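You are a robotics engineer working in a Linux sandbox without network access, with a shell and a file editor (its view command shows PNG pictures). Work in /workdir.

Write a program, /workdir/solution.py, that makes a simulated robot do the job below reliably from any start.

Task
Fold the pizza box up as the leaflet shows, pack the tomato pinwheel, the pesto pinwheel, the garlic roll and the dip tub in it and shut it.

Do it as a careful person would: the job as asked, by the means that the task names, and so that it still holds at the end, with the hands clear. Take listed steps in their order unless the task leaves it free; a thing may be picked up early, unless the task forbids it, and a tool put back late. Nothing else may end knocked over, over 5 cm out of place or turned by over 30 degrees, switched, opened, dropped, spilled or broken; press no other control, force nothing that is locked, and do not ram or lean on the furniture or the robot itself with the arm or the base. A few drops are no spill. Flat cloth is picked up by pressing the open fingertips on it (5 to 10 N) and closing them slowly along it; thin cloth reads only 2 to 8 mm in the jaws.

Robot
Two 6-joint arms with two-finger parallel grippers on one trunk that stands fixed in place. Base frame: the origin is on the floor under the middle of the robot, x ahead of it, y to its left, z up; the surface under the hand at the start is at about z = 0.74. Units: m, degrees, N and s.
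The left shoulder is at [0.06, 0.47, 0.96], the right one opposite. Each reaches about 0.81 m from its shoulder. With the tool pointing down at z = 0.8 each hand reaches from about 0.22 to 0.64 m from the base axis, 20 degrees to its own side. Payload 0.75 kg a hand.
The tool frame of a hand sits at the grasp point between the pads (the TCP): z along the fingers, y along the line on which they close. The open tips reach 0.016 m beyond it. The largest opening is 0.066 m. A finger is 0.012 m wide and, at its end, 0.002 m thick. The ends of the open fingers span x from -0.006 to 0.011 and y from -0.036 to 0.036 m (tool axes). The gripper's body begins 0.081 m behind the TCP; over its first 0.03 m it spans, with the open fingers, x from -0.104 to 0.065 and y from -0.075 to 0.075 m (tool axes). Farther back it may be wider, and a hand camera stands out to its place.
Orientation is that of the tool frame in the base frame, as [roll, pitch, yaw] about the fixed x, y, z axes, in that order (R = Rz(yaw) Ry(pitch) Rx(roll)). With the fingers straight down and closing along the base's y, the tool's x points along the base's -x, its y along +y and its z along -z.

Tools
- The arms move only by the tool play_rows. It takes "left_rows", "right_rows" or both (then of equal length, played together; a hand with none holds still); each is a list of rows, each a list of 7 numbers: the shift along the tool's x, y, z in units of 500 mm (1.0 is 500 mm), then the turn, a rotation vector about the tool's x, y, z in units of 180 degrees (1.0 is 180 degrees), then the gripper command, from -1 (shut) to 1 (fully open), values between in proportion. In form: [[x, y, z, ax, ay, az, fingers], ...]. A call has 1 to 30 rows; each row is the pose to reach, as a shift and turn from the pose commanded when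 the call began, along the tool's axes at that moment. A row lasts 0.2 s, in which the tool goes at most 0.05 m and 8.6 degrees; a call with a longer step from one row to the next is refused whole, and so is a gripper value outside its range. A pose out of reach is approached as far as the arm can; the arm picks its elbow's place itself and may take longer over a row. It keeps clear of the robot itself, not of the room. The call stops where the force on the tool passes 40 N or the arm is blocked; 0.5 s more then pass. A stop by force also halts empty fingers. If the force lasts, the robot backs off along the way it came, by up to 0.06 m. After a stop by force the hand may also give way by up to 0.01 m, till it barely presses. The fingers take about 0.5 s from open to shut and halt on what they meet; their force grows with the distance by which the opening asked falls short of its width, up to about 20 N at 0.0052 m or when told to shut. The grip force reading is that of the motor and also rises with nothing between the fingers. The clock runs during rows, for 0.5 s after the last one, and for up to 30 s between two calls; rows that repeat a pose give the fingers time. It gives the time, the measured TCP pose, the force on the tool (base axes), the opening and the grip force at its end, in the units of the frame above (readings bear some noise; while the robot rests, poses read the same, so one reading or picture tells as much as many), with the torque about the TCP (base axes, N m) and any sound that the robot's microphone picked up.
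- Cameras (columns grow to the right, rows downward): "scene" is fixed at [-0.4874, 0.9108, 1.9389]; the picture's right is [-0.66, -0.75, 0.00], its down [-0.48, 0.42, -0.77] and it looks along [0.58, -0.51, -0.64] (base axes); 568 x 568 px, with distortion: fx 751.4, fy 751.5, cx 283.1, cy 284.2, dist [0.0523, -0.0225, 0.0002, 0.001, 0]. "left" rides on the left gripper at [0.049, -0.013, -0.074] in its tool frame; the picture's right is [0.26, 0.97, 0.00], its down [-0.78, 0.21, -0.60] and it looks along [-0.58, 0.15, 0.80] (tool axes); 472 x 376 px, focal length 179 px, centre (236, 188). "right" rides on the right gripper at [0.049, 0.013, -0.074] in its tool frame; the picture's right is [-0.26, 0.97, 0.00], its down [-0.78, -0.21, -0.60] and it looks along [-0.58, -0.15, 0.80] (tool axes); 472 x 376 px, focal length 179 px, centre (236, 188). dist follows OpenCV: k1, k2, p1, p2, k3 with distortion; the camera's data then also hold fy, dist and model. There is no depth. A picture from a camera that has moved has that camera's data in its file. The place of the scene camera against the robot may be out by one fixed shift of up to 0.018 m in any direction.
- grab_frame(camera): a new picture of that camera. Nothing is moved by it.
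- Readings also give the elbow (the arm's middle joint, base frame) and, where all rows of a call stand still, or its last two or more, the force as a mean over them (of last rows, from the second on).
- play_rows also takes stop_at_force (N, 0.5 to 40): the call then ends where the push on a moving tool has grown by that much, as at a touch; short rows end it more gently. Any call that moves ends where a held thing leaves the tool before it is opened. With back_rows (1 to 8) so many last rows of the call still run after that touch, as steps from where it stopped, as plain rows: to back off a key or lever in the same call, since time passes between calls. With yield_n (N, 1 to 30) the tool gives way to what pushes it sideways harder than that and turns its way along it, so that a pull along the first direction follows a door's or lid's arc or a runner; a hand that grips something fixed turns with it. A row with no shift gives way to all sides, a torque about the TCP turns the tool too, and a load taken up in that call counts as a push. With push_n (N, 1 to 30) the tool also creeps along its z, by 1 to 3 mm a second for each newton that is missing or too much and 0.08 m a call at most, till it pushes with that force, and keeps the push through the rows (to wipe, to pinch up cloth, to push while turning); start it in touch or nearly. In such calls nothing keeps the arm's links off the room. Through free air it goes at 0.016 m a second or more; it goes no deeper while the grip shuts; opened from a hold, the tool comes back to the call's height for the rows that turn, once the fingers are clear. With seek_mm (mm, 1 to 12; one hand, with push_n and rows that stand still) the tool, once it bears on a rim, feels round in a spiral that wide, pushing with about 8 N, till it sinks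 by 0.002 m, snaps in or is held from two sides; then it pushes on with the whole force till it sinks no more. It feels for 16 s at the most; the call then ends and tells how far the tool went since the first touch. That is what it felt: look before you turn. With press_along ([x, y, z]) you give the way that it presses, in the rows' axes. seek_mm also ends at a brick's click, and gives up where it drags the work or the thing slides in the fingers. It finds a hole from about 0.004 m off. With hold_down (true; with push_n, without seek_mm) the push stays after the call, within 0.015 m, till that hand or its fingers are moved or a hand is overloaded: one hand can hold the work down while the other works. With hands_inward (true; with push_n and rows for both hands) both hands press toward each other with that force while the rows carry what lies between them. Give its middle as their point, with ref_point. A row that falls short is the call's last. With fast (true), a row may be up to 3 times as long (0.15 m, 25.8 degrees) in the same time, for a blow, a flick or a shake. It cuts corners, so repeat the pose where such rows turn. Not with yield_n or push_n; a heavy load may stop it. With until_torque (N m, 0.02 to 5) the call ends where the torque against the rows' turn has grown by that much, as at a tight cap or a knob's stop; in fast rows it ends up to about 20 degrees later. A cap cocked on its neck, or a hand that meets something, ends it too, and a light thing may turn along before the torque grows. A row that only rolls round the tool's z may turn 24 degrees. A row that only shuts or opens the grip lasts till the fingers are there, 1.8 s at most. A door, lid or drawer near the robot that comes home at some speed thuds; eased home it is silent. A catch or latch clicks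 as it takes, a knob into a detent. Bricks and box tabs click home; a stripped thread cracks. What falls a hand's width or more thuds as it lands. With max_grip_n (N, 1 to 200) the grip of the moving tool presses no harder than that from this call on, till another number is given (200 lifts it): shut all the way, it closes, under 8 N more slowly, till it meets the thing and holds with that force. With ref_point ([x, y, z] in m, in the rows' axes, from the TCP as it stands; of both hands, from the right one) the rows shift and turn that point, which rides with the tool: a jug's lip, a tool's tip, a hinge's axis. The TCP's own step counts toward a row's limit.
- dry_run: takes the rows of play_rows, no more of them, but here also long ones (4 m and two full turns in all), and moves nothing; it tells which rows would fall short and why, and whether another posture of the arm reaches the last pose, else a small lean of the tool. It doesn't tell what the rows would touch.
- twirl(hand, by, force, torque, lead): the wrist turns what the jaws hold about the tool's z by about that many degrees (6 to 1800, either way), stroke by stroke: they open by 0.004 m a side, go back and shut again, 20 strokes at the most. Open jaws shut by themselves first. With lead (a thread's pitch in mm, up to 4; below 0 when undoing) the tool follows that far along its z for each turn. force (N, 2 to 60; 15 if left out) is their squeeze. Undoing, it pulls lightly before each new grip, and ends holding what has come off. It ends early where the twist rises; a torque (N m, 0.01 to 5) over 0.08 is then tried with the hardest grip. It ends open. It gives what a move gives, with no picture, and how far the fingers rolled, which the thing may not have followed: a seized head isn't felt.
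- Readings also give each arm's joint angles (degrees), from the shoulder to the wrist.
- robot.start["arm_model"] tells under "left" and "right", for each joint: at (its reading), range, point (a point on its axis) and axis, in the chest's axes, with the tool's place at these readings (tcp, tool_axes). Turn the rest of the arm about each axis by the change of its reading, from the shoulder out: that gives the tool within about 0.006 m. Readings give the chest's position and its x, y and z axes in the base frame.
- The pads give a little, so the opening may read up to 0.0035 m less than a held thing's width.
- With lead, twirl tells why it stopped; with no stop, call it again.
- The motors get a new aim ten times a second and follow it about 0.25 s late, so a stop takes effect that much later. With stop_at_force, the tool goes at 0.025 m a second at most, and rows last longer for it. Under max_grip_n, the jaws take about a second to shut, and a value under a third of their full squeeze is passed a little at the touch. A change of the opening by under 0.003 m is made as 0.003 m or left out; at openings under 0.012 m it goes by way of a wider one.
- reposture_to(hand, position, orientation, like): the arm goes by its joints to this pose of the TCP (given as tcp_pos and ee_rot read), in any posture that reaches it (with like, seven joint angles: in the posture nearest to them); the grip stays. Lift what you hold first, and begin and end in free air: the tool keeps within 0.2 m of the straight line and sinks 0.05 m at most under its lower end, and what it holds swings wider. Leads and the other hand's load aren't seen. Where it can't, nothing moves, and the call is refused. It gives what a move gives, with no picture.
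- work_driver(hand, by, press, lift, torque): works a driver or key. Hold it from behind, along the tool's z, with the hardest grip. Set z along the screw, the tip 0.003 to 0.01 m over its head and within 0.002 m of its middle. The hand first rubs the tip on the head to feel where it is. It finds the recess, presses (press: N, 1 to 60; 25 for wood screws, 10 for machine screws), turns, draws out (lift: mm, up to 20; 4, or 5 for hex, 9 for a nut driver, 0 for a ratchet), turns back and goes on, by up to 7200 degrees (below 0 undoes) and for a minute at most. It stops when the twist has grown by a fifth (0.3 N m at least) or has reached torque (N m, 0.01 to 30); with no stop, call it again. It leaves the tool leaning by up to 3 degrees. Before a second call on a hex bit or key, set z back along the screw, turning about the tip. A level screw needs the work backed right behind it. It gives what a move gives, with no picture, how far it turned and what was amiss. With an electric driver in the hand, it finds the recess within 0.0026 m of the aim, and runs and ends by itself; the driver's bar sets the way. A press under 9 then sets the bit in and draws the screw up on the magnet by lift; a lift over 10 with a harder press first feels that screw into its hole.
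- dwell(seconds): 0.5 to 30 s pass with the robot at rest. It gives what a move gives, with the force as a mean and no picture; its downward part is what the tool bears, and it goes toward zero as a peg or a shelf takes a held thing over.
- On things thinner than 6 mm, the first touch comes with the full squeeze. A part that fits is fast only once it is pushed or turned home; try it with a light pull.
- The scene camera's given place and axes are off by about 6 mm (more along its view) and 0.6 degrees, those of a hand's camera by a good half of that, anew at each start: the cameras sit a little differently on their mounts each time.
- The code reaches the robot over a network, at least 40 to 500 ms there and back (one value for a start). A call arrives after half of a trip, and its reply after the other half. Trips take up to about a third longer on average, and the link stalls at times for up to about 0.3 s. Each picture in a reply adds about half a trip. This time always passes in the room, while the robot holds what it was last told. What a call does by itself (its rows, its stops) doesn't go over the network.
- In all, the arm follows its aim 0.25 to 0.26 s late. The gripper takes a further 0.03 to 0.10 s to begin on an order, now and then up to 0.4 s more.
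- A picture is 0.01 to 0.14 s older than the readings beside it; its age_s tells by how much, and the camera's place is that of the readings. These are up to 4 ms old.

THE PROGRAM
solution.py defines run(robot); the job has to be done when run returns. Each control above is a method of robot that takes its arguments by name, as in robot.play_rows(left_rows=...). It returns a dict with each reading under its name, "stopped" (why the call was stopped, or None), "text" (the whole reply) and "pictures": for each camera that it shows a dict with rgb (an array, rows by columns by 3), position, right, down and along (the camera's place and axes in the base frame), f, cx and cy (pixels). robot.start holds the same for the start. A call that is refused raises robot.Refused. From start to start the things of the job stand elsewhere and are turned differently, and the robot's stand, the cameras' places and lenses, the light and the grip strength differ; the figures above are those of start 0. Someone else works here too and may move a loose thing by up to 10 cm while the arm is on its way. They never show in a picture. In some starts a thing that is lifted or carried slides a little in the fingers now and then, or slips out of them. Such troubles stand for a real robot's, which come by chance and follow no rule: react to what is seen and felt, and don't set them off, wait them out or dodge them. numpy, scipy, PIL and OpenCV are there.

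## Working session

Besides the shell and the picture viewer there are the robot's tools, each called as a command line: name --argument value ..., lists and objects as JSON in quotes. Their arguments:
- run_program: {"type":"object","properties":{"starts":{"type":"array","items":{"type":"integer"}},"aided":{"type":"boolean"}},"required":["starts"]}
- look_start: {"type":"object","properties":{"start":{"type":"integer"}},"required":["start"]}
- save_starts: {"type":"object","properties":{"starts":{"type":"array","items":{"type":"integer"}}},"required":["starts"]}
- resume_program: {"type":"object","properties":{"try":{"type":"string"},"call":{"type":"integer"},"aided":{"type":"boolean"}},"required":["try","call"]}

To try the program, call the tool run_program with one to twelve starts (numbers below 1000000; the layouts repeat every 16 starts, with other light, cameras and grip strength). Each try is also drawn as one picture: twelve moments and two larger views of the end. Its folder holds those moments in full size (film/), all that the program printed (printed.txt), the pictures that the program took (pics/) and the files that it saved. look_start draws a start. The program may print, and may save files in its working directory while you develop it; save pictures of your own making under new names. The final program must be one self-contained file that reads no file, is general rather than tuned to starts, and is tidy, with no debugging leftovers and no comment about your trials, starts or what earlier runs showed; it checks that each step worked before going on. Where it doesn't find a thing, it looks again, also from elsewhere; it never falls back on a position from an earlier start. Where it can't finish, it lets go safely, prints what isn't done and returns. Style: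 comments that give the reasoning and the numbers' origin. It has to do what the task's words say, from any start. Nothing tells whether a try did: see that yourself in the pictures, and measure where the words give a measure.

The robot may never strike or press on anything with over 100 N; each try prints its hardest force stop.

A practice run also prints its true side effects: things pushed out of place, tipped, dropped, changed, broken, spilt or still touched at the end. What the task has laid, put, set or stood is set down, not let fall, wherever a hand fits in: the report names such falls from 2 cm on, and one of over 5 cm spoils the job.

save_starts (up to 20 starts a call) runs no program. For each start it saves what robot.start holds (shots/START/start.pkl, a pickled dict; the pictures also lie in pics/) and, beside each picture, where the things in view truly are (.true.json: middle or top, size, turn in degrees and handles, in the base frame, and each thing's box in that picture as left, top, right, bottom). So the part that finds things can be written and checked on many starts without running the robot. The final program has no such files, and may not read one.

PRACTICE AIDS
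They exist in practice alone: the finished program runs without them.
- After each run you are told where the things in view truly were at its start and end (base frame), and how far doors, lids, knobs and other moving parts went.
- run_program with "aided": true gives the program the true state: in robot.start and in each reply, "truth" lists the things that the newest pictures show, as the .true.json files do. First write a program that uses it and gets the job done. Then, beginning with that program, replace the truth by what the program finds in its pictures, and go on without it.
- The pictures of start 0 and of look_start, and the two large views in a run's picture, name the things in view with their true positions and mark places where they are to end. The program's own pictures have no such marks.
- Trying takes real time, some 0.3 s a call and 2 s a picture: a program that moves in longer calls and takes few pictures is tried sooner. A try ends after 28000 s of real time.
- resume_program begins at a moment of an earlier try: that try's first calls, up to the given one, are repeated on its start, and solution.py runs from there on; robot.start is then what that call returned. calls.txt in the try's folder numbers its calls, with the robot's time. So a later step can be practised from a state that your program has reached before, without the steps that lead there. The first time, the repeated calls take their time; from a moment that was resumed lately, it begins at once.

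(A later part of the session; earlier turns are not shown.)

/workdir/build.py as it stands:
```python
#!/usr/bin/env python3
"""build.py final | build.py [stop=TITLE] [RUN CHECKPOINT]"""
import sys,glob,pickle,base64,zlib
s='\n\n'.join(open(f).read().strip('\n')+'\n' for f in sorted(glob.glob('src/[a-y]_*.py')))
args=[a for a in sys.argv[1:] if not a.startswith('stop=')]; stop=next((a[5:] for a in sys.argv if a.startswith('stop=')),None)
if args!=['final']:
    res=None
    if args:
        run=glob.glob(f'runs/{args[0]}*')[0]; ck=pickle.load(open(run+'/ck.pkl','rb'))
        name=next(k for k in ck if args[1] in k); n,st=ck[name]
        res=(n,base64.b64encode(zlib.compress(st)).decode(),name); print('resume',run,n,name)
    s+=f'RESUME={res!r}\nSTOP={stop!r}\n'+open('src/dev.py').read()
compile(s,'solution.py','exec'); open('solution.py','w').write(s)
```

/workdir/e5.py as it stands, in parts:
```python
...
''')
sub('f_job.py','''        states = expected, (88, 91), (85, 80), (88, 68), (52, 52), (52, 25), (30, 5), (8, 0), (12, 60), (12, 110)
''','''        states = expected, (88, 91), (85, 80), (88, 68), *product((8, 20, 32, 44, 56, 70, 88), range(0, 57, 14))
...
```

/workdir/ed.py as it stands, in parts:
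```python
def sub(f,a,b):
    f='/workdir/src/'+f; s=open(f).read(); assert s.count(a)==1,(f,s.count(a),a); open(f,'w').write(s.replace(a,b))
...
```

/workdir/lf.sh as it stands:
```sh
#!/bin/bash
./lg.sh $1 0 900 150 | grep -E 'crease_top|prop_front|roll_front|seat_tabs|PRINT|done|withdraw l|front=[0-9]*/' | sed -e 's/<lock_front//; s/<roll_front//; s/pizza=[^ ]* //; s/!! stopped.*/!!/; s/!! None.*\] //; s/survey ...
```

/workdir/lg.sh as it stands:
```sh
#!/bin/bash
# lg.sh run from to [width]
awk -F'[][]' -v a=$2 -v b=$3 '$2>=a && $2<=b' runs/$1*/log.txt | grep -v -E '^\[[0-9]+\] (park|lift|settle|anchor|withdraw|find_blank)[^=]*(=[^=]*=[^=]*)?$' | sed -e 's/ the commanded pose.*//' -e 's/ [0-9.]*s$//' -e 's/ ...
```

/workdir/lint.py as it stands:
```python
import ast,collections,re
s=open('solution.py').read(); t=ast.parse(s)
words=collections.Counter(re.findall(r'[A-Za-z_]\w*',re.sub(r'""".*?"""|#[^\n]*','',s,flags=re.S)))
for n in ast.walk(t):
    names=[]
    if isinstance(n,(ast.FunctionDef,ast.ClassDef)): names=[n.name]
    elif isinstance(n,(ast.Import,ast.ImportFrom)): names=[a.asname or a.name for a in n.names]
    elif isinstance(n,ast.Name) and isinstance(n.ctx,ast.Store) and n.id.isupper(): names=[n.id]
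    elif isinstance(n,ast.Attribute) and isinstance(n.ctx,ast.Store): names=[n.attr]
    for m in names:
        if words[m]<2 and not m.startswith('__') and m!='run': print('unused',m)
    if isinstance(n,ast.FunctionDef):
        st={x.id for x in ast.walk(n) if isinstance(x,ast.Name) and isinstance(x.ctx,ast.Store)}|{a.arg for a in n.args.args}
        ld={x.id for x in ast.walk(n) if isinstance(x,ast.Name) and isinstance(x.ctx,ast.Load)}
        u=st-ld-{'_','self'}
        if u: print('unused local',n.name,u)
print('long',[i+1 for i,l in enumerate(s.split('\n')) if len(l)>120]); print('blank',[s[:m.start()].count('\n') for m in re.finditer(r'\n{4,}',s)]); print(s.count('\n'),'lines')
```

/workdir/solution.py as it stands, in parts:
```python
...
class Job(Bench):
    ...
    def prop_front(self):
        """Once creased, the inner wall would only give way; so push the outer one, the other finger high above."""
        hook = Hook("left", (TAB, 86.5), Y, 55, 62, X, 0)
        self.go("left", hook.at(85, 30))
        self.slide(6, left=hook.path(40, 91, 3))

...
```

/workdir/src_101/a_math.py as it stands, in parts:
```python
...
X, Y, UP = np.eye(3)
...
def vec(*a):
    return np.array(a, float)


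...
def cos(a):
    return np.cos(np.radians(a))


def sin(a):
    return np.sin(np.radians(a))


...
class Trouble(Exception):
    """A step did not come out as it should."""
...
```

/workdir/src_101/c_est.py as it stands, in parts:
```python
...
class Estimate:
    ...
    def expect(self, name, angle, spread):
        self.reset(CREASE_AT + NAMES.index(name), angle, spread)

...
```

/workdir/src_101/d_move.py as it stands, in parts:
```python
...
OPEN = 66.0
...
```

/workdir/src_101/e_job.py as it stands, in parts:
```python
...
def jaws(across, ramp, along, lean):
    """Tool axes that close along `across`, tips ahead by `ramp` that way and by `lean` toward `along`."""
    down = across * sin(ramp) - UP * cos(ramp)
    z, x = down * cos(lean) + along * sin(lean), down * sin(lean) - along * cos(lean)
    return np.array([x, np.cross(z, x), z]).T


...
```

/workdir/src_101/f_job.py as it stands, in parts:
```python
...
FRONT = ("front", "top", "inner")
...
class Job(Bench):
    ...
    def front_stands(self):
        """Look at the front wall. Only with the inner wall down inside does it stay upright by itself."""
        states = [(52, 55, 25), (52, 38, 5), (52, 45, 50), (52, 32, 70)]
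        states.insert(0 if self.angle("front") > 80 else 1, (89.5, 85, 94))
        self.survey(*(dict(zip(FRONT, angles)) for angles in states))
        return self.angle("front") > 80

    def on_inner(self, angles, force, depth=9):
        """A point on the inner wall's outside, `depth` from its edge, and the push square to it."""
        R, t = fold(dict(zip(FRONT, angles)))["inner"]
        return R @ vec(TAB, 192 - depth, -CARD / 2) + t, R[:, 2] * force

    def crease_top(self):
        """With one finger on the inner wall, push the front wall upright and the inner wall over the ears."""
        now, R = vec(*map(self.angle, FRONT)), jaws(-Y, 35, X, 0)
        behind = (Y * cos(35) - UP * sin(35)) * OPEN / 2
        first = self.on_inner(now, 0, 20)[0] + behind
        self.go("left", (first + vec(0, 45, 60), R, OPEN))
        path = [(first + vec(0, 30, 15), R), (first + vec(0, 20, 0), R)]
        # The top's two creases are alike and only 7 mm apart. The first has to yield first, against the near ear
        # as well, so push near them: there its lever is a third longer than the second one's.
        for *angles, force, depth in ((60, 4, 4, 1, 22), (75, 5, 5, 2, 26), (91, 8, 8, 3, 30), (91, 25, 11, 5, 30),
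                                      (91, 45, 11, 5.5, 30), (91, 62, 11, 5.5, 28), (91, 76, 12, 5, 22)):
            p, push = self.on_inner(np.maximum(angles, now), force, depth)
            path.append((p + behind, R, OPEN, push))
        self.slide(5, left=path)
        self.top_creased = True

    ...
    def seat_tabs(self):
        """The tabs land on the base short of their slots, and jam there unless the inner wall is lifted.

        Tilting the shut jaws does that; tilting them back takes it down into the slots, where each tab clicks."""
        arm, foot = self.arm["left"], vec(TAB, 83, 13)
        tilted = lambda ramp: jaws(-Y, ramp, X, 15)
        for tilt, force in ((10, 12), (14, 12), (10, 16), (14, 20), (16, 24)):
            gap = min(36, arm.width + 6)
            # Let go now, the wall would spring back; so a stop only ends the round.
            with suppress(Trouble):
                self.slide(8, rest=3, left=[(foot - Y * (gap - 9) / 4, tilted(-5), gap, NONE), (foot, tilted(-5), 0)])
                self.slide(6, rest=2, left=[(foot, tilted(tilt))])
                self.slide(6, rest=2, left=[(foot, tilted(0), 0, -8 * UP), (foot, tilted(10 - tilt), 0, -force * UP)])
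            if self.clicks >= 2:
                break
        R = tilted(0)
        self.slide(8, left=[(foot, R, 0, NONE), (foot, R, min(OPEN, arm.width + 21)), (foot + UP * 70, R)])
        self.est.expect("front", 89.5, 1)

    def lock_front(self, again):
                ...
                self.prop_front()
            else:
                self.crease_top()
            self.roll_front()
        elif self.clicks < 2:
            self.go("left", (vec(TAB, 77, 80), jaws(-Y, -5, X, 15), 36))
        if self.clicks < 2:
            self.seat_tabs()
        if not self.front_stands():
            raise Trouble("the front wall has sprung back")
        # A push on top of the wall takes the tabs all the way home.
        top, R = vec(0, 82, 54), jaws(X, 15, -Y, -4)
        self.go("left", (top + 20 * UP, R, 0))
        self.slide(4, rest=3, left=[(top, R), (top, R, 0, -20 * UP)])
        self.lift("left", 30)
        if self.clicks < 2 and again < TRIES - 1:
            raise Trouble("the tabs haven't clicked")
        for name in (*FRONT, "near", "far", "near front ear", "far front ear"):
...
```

```bash
cd /workdir && ./lg.sh 102_start3023 296 366 190 | sed -E 's/<lock_front//' | cut -c1-170; echo; ./lg.sh 102_start3026 536 600 170 | grep -v "pinch\|carry\|upright\|let_go" | sed -E 's/(fw|nw|fbe|nbe)=[0-9]*\/[0-9]* ?//g'
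```

```text
[296] get_under<raise_front l10 w=65.9 F=8  
[297] pitch<raise_front r8 w=1.9 F=16 pizza=[417,-125,741,15] front=8 top=4 inner=3 far=89 
[298] raise_front l30 w=65.9 F=13 nfe=88 front=86 top=8 inner=7 ffe=89 
[299] raise_front l25 w=65.9 F=10 front=40 top=1 inner=1 ffe=85 
[302]    survey est [ 410.7 -120.    15.1] err [-7.3  4.   0.1] far=93/89 nfe=82/88 nbe=89/92
[303] PRINT raising the front wall: FUZZ lift<raise_front 2/6
[307] withdraw r13 w=21.8 F=5 far=75 ffe=80 fbe=88 
[309] park<withdraw r22 w=65.6 F=7 nfe=85 
[312]    survey est [ 408.8 -125.5   14.7] err [-6.2  0.5 -0.3] front=56/39 far=92/75 nbe=89/92
[312] == done raising the front wall t 677.8 front=39 far=75 ffe=80 fbe=88 near=75 nfe=85 nbe=92
[313] pinch<grip_side r23 w=37.8 F=10  
[316]    survey est [ 408.4 -125.2   14.7] err [-6.6  0.8 -0.3] front=55/39 far=92/75 nbe=89/92
[317] pinch<grip_side r12 w=1.9 F=5 pizza=[413,-126,741,15] far=91 ffe=87 
[318] carry r8 w=1.9 F=13 pizza=[392,-86,742,15] 
[319] upright r3 w=1.9 F=15  
[322]    survey est [383.6 -85.6  15.3] err [-8.4  0.4  0.3] front=55/38 ffe=83/86 nbe=89/92
[323] crease_top l15 w=65.9 F=7  
[324] crease_top l30 w=65.9 F=8  
[325] crease_top l11 w=65.9 F=9 front=43 
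[326] roll_front l8 w=46.4 F=22 pizza=[396,-90,741,15] front=70 top=-1 
[327] roll_front l4 w=31.4 F=19 front=79 inner=-1 
[328] seat_tabs l10 w=5.4 F=17 nfe=90 front=90 ffe=90 
[329] seat_tabs l8 w=7.4 F=13 top=-12 inner=-10 
[330] seat_tabs l7 w=4.8 F=18 top=-4 inner=-4 
[331] seat_tabs l6 w=5.1 F=6 top=-0 inner=-0 
[332] seat_tabs l9 w=9.3 F=17 top=-13 inner=-12 
[333] seat_tabs l9 w=5.1 F=23 top=1 inner=2 
[334] seat_tabs l6 w=5.4 F=10  
[335] seat_tabs l8 w=7.4 F=16 top=-10 inner=-9 
[336] seat_tabs l8 w=4.8 F=28 top=-1 inner=-1 
[337] seat_tabs l7 w=5.4 F=13 top=2 inner=2 
[338] seat_tabs l9 w=9.3 F=16 top=-11 inner=-10 
[339] seat_tabs l9 w=5.1 F=25 top=3 inner=3 
[340] seat_tabs l8 w=5.1 F=5  
[341] seat_tabs l9 w=10.2 F=17 top=-13 inner=-11 
[342] seat_tabs l11 w=5.4 F=29 top=5 inner=5 
[343] seat_tabs l15 w=26.2 F=5 nfe=86 front=80 top=2 inner=2 
[346]    survey est [384.  -85.8  15.2] err [-10.    4.2  -0.8] front=52/80 top=54/2 inner=24/2 ffe=83/89 nfe=82/86 nbe=89/92
[346] PRINT locking the front wall: the front wall has sprung back
[347] withdraw l12 w=46.1 F=4 front=51 ffe=87 
[348] withdraw r14 w=22.1 F=5 pizza=[391,-92,741,15] far=75 ffe=80 
[353]    survey est [385.  -92.   15.2] err [-6.   0.   0.2] top=34/1 far=85/75 fbe=91/87 nbe=89/92
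[354] pinch<grip_side r24 w=38.1 F=11  
[357]    survey est [384.6 -91.9  15.3] err [-6.4  0.1  0.3] top=34/1 far=85/75 fbe=91/87 nbe=89/92
[358] pinch<grip_side r12 w=1.9 F=6 far=84 
[359] carry r2 w=1.9 F=11 pizza=[392,-86,743,15] 
[360] upright r4 w=1.9 F=12 far=90 ffe=87 
[363]    survey est [383.8 -84.7  14.6] err [-6.2  1.3 -0.4] top=34/1 ffe=82/87 fbe=91/87 nbe=89/92
[364] prop_front l20 w=65.9 F=7  
[365] prop_front l17 w=65.9 F=11 nfe=90 front=90 ffe=90 
[366] roll_front l13 w=46.7 F=19 pizza=[391,-90,742,15] nfe=85 front=72 top=-1 inner=-1 

[536] raise_lid<shut l17 w=15.9 F=11  
[537] tuck<<genexpr> r9 w=64.4 F=12 nbe=96 lid=65 
[538] tuck<<genexpr> l6 w=49.9 F=9  
[541]    survey est [393.4 -31.2   4.7] err [ 4.4 -0.2 -0.3] 
[542] tuck<<genexpr> l15 w=49.9 F=10 flap=111 
[542] PRINT shutting the lid: FUZZ tuck<<genexpr><shut 15/16
[544] withdraw l13 w=65.9 F=4 flap=66 
[546] withdraw r13 w=64.7 F=5 nbe=94 back=72 lid=47 
[548] park<withdraw r16 w=64.7 F=7 back=49 lid=36 
[551]    survey est [394.  -30.8   4.9] err [ 5.  -0.8 -0.1] 
[554]    survey est [394.  -30.8   4.9] err [ 5.  -0.8 -0.1] 
[558]    survey est [394.1 -30.7   4.9] err [ 5.1 -0.7 -0.1] 
[563] raise_lid<shut l14 w=49.9 F=2  
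[564] raise_lid<shut l4 w=49.9 F=10 pizza=[392,-35,741,5] 
[565] raise_lid<shut r19 w=49.7 F=8 
[566] raise_lid<shut r19 w=49.5 F=11 back=91 lid=45 
[567] raise_lid<shut r19 w=65.3 F=9 pizza=[367,-38,741,5] nbe=97 
[568] tuck<<genexpr> r9 w=65.1 F=14 nbe=102 lid=65 
[569] tuck<<genexpr> l5 w=49.9 F=9  
[572]    survey est [371.1 -37.8   4.6] err [ 5.1  0.2 -0.4] 
[572] PRINT shutting the lid: the box has been moved
[574] withdraw r13 w=65.1 F=5 nbe=94 back=71 lid=47 
[575] park<withdraw r16 w=65.1 F=6 lid=37 
[576] park<withdraw l13 w=65.9 F=7 back=49 
[579]    survey est [371.3 -36.9   5.1] err [ 5.3 -0.9  0.1] 
[582]    survey est [371.3 -37.    5.1] err [ 5.3 -1.   0.1] 
[586]    survey est [371.4 -36.9   5.1] err [ 5.4 -0.9  0.1] 
[591] raise_lid<shut l14 w=49.9 F=5  
[592] raise_lid<shut l4 w=49.9 F=10 pizza=[390,-36,741,5] 
[593] raise_lid<shut r19 w=50.1 F=6 
[594] raise_lid<shut r19 w=50.1 F=12 back=91 lid=45 
[595] raise_lid<shut r19 w=65.8 F=9 pizza=[372,-38,741,5] lid=42 
[596] tuck<<genexpr> r10 w=65.7 F=14 nbe=100 lid=65 
[597] tuck<<genexpr> l5 w=49.9 F=8  
[600]    survey est [375.6 -37.9   4.5] err [ 4.6  0.1 -0.5] 
```

```bash
cd /workdir && cat > e6.py <<'EOF'
from ed import *
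sub('f_job.py','''        now, R = vec(*map(self.angle, FRONT)), jaws(-Y, 35, X, 0)
        behind = (Y * cos(35) - UP * sin(35)) * OPEN / 2
        first = self.on_inner(now, 0, 20)[0] + behind
''','''        R, behind = jaws(-Y, 35, X, 0), (Y * cos(35) - UP * sin(35)) * OPEN / 2
        # Begun too low, the finger only meets the wall later; too high, it would pass over it.
        first = self.on_inner((min(39, self.angle("front")), 0, 0), 0, 20)[0] + behind
''')
sub('f_job.py','''self.on_inner(np.maximum(angles, now), force, depth)''','''self.on_inner(angles, force, depth)''')
sub('f_job.py','''            if self.clicks >= 2:
                break
        R = tilted(0)''','''            # Outer wall, ear and inner wall read 8.5 mm together.
            self.top_creased = arm.width > 7
            if self.clicks >= 2 or not self.top_creased:
                break
        R = tilted(0)''')
sub('f_job.py','''        if not self.front_stands():
            raise Trouble("the front wall has sprung back")''','''        if not self.top_creased:
            for name, angle in zip(FRONT, (45, 0, 0)):
                self.est.expect(name, angle, 5)
            raise Trouble("the inner wall hasn't folded down")
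        if not self.front_stands():
            raise Trouble("the front wall has sprung back")''')
EOF
python3 e6.py; python3 build.py stop=locking 102_start3023 "raising the front"; grep -h "seat_tabs" runs/0[89][0-9]*/log.txt runs/10*/log.txt | grep -o "w=[0-9.]*" | cut -c3- | awk '$1<10{printf "%.1f\n",$1}' | sort -n | uniq -c | tr '\n' ';' | tr -s ' '
```

```text
resume runs/102_start3023 312 raising the front wall
 2 4.8; 14 5.1; 21 5.4; 3 5.8; 4 7.0; 4 7.4; 1 8.2; 9 8.3; 15 8.4; 15 8.5; 17 8.6; 6 8.7; 10 8.8; 2 8.9; 19 9.0; 1 9.1; 4 9.2; 2 9.3; 2 9.4; 1 9.5; 1 9.6; 1 9.7; 3 9.9;
```

resume_program --try "102_start3023" --call 312 --aided true

```text
start 3023: the program ran to its end; ended at 746 s after 32 calls; force stops 0; side effects: none; picture: runs/103_start3023/film.png
truly, at the start (base frame, m): pizza box middle [0.462, -0.059, 0.741], turned 172.0 degrees; tomato pinwheel middle [0.397, 0.281, 0.764], turned -74.0 degrees; pizza box inside top [0.461, -0.06, 0.743], turned 172.0 degrees; pesto pinwheel middle [0.471, 0.328, 0.764], turned 56.0 degrees; garlic roll middle [0.513, 0.251, 0.767], turned -104.0 degrees; dip tub middle [0.585, 0.299, 0.767], turned -104.0 degrees; pizza box right side middle [0.356, -0.044, 0.741], turned to 0.0 degrees (shut 90.0, open 0.0); pizza box right front ear middle [0.371, 0.067, 0.741], turned to -0.0 degrees (shut 90.0, open 0.0); pizza box front wall middle [0.476, 0.052, 0.741], turned to -0.0 degrees (shut 90.0, open 0.0); pizza box wall top middle [0.48, 0.08, 0.741], turned to -0.0 degrees (shut 90.0, open 0.0); pizza box right back ear middle [0.341, -0.155, 0.741], turned to 0.0 degrees (shut 90.0, open 0.0); pizza box inner wall middle [0.484, 0.108, 0.741], turned to 0.0 degrees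 (shut 90.0, open 0.0); pizza box back wall middle [0.447, -0.169, 0.741], turned to -0.0 degrees (shut 90.0, open 0.0); pizza box left side middle [0.567, -0.073, 0.741], turned to 0.0 degrees (shut 90.0, open 0.0); serving board middle [0.49, 0.29, 0.746], turned -104.0 degrees; pizza box left front ear middle [0.582, 0.039, 0.741], turned to -0.0 degrees (shut 90.0, open 0.0)
truly, at the end (base frame, m): pizza box middle [0.428, -0.03, 0.741], turned 180.0 degrees; tomato pinwheel middle [0.397, 0.281, 0.764], turned -74.0 degrees; pizza box inside top [0.428, -0.032, 0.743], turned 180.0 degrees; pesto pinwheel middle [0.471, 0.328, 0.764], turned 56.0 degrees; garlic roll middle [0.513, 0.251, 0.767], turned -104.0 degrees; dip tub middle [0.585, 0.299, 0.767], turned -104.0 degrees; pizza box right side middle [0.346, -0.03, 0.767], turned to 89.2 degrees (shut 90.0, open 0.0); pizza box wall top middle [0.429, 0.054, 0.792], turned to 90.4 degrees (shut 90.0, open 0.0); pizza box inner wall middle [0.429, 0.05, 0.767], turned to 88.8 degrees (shut 90.0, open 0.0); pizza box front wall middle [0.429, 0.057, 0.767], turned to 89.4 degrees (shut 90.0, open 0.0); pizza box right back ear middle [0.374, -0.112, 0.767], turned to 92.2 degrees (shut 90.0, open 0.0); pizza box left side middle [0.51, -0.03, 0.767], turned to 90.0 degrees (shut 90.0, open 0.0); pizza box left back ear middle [0.481, -0.114, 0.766], turned to 88.4 degrees (shut 90.0, open 0.0); pizza box back wall middle [0.428, -0.142, 0.741], turned to -0.0 degrees (shut 90.0, open 0.0); pizza box lid flap middle [0.427, -0.35, 0.742], turned to 0.2 degrees (shut 90.0, open 0.0); pizza box right lid wing middle [0.331, -0.251, 0.742], turned to 0.7 degrees (shut 90.0, open 0.0)
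truly, parts that move: pizza box right side turns from 90 (shut) to 0 (open) degrees: 0 at the start, -10.4 to 142.7 on the way, 89.2 at the end; pizza box right front ear turns from 90 (shut) to 0 (open) degrees: -0 at the start, -16.9 to 155.3 on the way, 89.6 at the end; pizza box front wall turns from 90 (shut) to 0 (open) degrees: -0 at the start, -0.1 to 91.1 on the way, 89.4 at the end; pizza box wall top turns from 90 (shut) to 0 (open) degrees: -0 at the start, -0 to 98 on the way, 90.4 at the end; pizza box right back ear turns from 90 (shut) to 0 (open) degrees: 0 at the start, -16.8 to 172 on the way, 92.2 at the end; pizza box inner wall turns from 90 (shut) to 0 (open) degrees: 0 at the start, 0 to 110.4 on the way, 88.8 at the end; pizza box back wall turns from 90 (shut) to 0 (open) degrees: -0 at the start, -2 to 3.2 on the way, -0 at the end; pizza box left side turns from 90 (shut) to 0 (open) degrees: 0 at the start, 0 to 136.8 on the way, 90 at the end
```

```bash
cd /workdir && ./lf.sh 103 30; python3 build.py stop=locking 102_start3023 "raising the front"; cat >> solution.py <<'EOF'

_J2=Job
class Job(_J2):
    first=True
    def crease_top(s):
        if s.first:
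            s.first=False; s.top_creased=True; return s.prop_front()
        super().crease_top()
EOF
```

```text
[316]     front=54/39 far=92/75 nbe=89/92
[322]     front=55/36 nbe=89/92
[323] crease_top l14 w=65.9 F=6  
[324] crease_top l30 w=65.6 F=9 front=74 top=3 inner=3 
[325] crease_top l15 w=65.9 F=15 near=85 nfe=114 ffe=104 front=91 top=73 inner=12 
[326] roll_front l8 w=47.4 F=22 near=92 nfe=104 ffe=90 top=86 inner=20 
[327] roll_front l5 w=52.5 F=11 near=86 nfe=95 front=88 top=77 inner=12 
[328] roll_front l6 w=46.4 F=14 near=90 ffe=93 front=90 top=95 inner=21 
[329] roll_front l4 w=30.1 F=2 nfe=92 top=98 inner=47 !!
[332] seat_tabs l10 w=8.6 F=2 ffe=90 top=70 inner=110 
[333] seat_tabs l8 w=10.9 F=18  
[334] seat_tabs l7 w=8.3 F=17 top=81 inner=100 click, click
[335] seat_tabs l13 w=29.4 F=5  
[344] == done locking the front wall t 746.0 front=89 top=90 inner=89 far=90 ffe=90 fbe=88 near=89 n
resume runs/102_start3023 312 raising the front wall
```

resume_program --try "102_start3023" --call 312 --aided true

```text
start 3023: the program ran to its end; ended at 801 s after 56 calls; force stops 0; side effects: none; picture: runs/104_start3023/film.png
truly, at the start (base frame, m): pizza box middle [0.462, -0.059, 0.741], turned 172.0 degrees; tomato pinwheel middle [0.397, 0.281, 0.764], turned -74.0 degrees; pizza box inside top [0.461, -0.06, 0.743], turned 172.0 degrees; pesto pinwheel middle [0.471, 0.328, 0.764], turned 56.0 degrees; garlic roll middle [0.513, 0.251, 0.767], turned -104.0 degrees; dip tub middle [0.585, 0.299, 0.767], turned -104.0 degrees; pizza box right side middle [0.356, -0.044, 0.741], turned to 0.0 degrees (shut 90.0, open 0.0); pizza box right front ear middle [0.371, 0.067, 0.741], turned to -0.0 degrees (shut 90.0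, open 0.0); pizza box front wall middle [0.476, 0.052, 0.741], turned to -0.0 degrees (shut 90.0, open 0.0); pizza box wall top middle [0.48, 0.08, 0.741], turned to -0.0 degrees (shut 90.0, open 0.0); pizza box right back ear middle [0.341, -0.155, 0.741], turned to 0.0 degrees (shut 90.0, open 0.0); pizza box inner wall middle [0.484, 0.108, 0.741], turned to 0.0 degrees (shut 90.0, open 0.0); pizza box back wall middle [0.447, -0.169, 0.741], turned to -0.0 degrees (shut 90.0, open 0.0); pizza box left side middle [0.567, -0.073, 0.741], turned to 0.0 degrees (shut 90.0, open 0.0); serving board middle [0.49, 0.29, 0.746], turned -104.0 degrees; pizza box left front ear middle [0.582, 0.039, 0.741], turned to -0.0 degrees (shut 90.0, open 0.0)
truly, at the end (base frame, m): pizza box middle [0.428, -0.031, 0.742], turned -180.0 degrees; tomato pinwheel middle [0.397, 0.281, 0.764], turned -74.0 degrees; pizza box inside top [0.428, -0.032, 0.743], turned -180.0 degrees; pesto pinwheel middle [0.471, 0.328, 0.764], turned 56.0 degrees; garlic roll middle [0.513, 0.251, 0.767], turned -104.0 degrees; dip tub middle [0.585, 0.299, 0.767], turned -104.0 degrees; pizza box right side middle [0.346, -0.031, 0.767], turned to 89.2 degrees (shut 90.0, open 0.0); pizza box wall top middle [0.427, 0.053, 0.791], turned to 90.7 degrees (shut 90.0, open 0.0); pizza box inner wall middle [0.427, 0.049, 0.767], turned to 88.5 degrees (shut 90.0, open 0.0); pizza box front wall middle [0.427, 0.056, 0.767], turned to 89.4 degrees (shut 90.0, open 0.0); pizza box right back ear middle [0.374, -0.113, 0.767], turned to 92.2 degrees (shut 90.0, open 0.0); pizza box left side middle [0.509, -0.03, 0.767], turned to 90.5 degrees (shut 90.0, open 0.0); pizza box left back ear middle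 [0.481, -0.116, 0.766], turned to 85.7 degrees (shut 90.0, open 0.0); pizza box back wall middle [0.428, -0.142, 0.742], turned to -0.0 degrees (shut 90.0, open 0.0); pizza box lid flap middle [0.429, -0.351, 0.742], turned to 0.2 degrees (shut 90.0, open 0.0); pizza box right lid wing middle [0.332, -0.252, 0.742], turned to 0.6 degrees (shut 90.0, open 0.0)
truly, parts that move: pizza box right side turns from 90 (shut) to 0 (open) degrees: 0 at the start, 0 to 91.6 on the way, 89.2 at the end; pizza box right front ear turns from 90 (shut) to 0 (open) degrees: -0 at the start, -0 to 116.5 on the way, 89.6 at the end; pizza box front wall turns from 90 (shut) to 0 (open) degrees: -0 at the start, -0 to 91.3 on the way, 89.4 at the end; pizza box wall top turns from 90 (shut) to 0 (open) degrees: -0 at the start, -12 to 97.4 on the way, 90.7 at the end; pizza box right back ear turns from 90 (shut) to 0 (open) degrees: 0 at the start, 0 to 92.4 on the way, 92.2 at the end; pizza box inner wall turns from 90 (shut) to 0 (open) degrees: 0 at the start, -10.6 to 110.4 on the way, 88.5 at the end; pizza box back wall turns from 90 (shut) to 0 (open) degrees: -0 at the start, -0.6 to 0.7 on the way, -0 at the end; pizza box left side turns from 90 (shut) to 0 (open) degrees: 0 at the start, 0 to 91.4 on the way, 90.5 at the end
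[330] locking the front wall: the inner wall hasn't folded down
```

```bash
cd /workdir && ./lf.sh 104 40
```

```text
[316]     front=55/39 far=92/75 nbe=89/92
[322]     front=56/38 ffe=83/86 nbe=89/92
[323] prop_front<crease_top l20 w=65.9 F=8  
[324] prop_front<crease_top l17 w=65.9 F=10 nfe=89 front=89 
[325] roll_front l13 w=47.0 F=21 nfe=85 front=71 
[326] roll_front l4 w=31.7 F=17 front=79 
[327] seat_tabs l10 w=5.4 F=19 nfe=90 front=90 
[328] seat_tabs l8 w=7.4 F=17 top=-12 inner=-11 
[329] seat_tabs l7 w=5.1 F=18 top=-4 inner=-4 
[330] seat_tabs l13 w=26.6 F=6 nfe=87 front=81 top=2 inner=2 
[330] PRINT locking the front wall: the inner wall hasn't folded down
[331] withdraw l13 w=47.0 F=4 front=50 
[338]     front=40/49 top=-2/1 inner=-2/1 far=89/75 fbe=91/86 nbe=89/92
[344]     front=40/48 top=-2/1 inner=-2/1 ffe=82/87 fbe=91/86 nbe=89/92
[345] crease_top<crease_top l14 w=65.9 F=7  
[346] crease_top<crease_top l30 w=65.9 F=8 ffe=89 front=75 
[347] crease_top<crease_top l15 w=65.9 F=16 near=84 nfe=116 ffe=108 front=91 top=72 inner=12 
[348] roll_front l8 w=47.7 F=23 near=92 nfe=111 ffe=90 top=85 inner=15 
[349] roll_front l5 w=52.8 F=11 near=86 nfe=100 front=86 top=79 inner=8 
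[350] roll_front l6 w=46.4 F=3 near=91 nfe=90 top=92 inner=30 !!
[353] roll_front l4 w=30.4 F=4 inner=48 !!
[356] seat_tabs l10 w=8.6 F=4 front=90 top=70 inner=110 
[357] seat_tabs l8 w=10.6 F=15  
[358] seat_tabs l7 w=8.3 F=18 top=80 inner=100 click, click
[359] seat_tabs l13 w=29.4 F=6  
[368] == done locking the front wall t 801.2 front=89 top=91 inner=88 far=90 ffe=90 fbe=86 near=89 n
```

```bash
cd /workdir && python3 build.py final && python3 lint.py; wc solution.py; ls; ls src
```

```text
long []
blank []
1838 lines
 1838 12398 89380 solution.py
at.sh
build.py
e1.py
e2.py
e3.py
e4.py
e5.py
e6.py
ed.py
ex.sh
final_068.py
final_083.py
fm.pkl
fz.sh
ha.sh
hack_abort.py
hack_at.py
hack_bias.py
hack_drop.py
hack_fuzz.py
hack_move.py
hack_noise.py
hack_re.py
hb.sh
hd.sh
lf.sh
lg.sh
lib.py
lint.py
mont.py
off.py
old_exp
pf.py
pics
pv.py
runs
shots
sm.sh
solution.py
src
src_048
src_067
src_068
src_083
src_089
src_101
src_old
start0
t1.py
t10.py
t11.py
t12.py
t13.py
t14.py
t15.py
t16.py
t2.py
t20.py
t21.py
t22.py
t23.py
t24.pkl
t24.py
t25.pkl
t25.py
t26.py
t27.py
t28.py
t29.py
t3.py
t30.py
t31.py
t32.py
t33.py
t34.py
t35.py
t36.py
t37.py
t38.py
t4.py
t5.py
t6.py
t7.py
t8.py
t9.py
v
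a_math.py
b_box.py
c_est.py
c_food.py
d_move.py
dev.py
e_job.py
f_job.py
```

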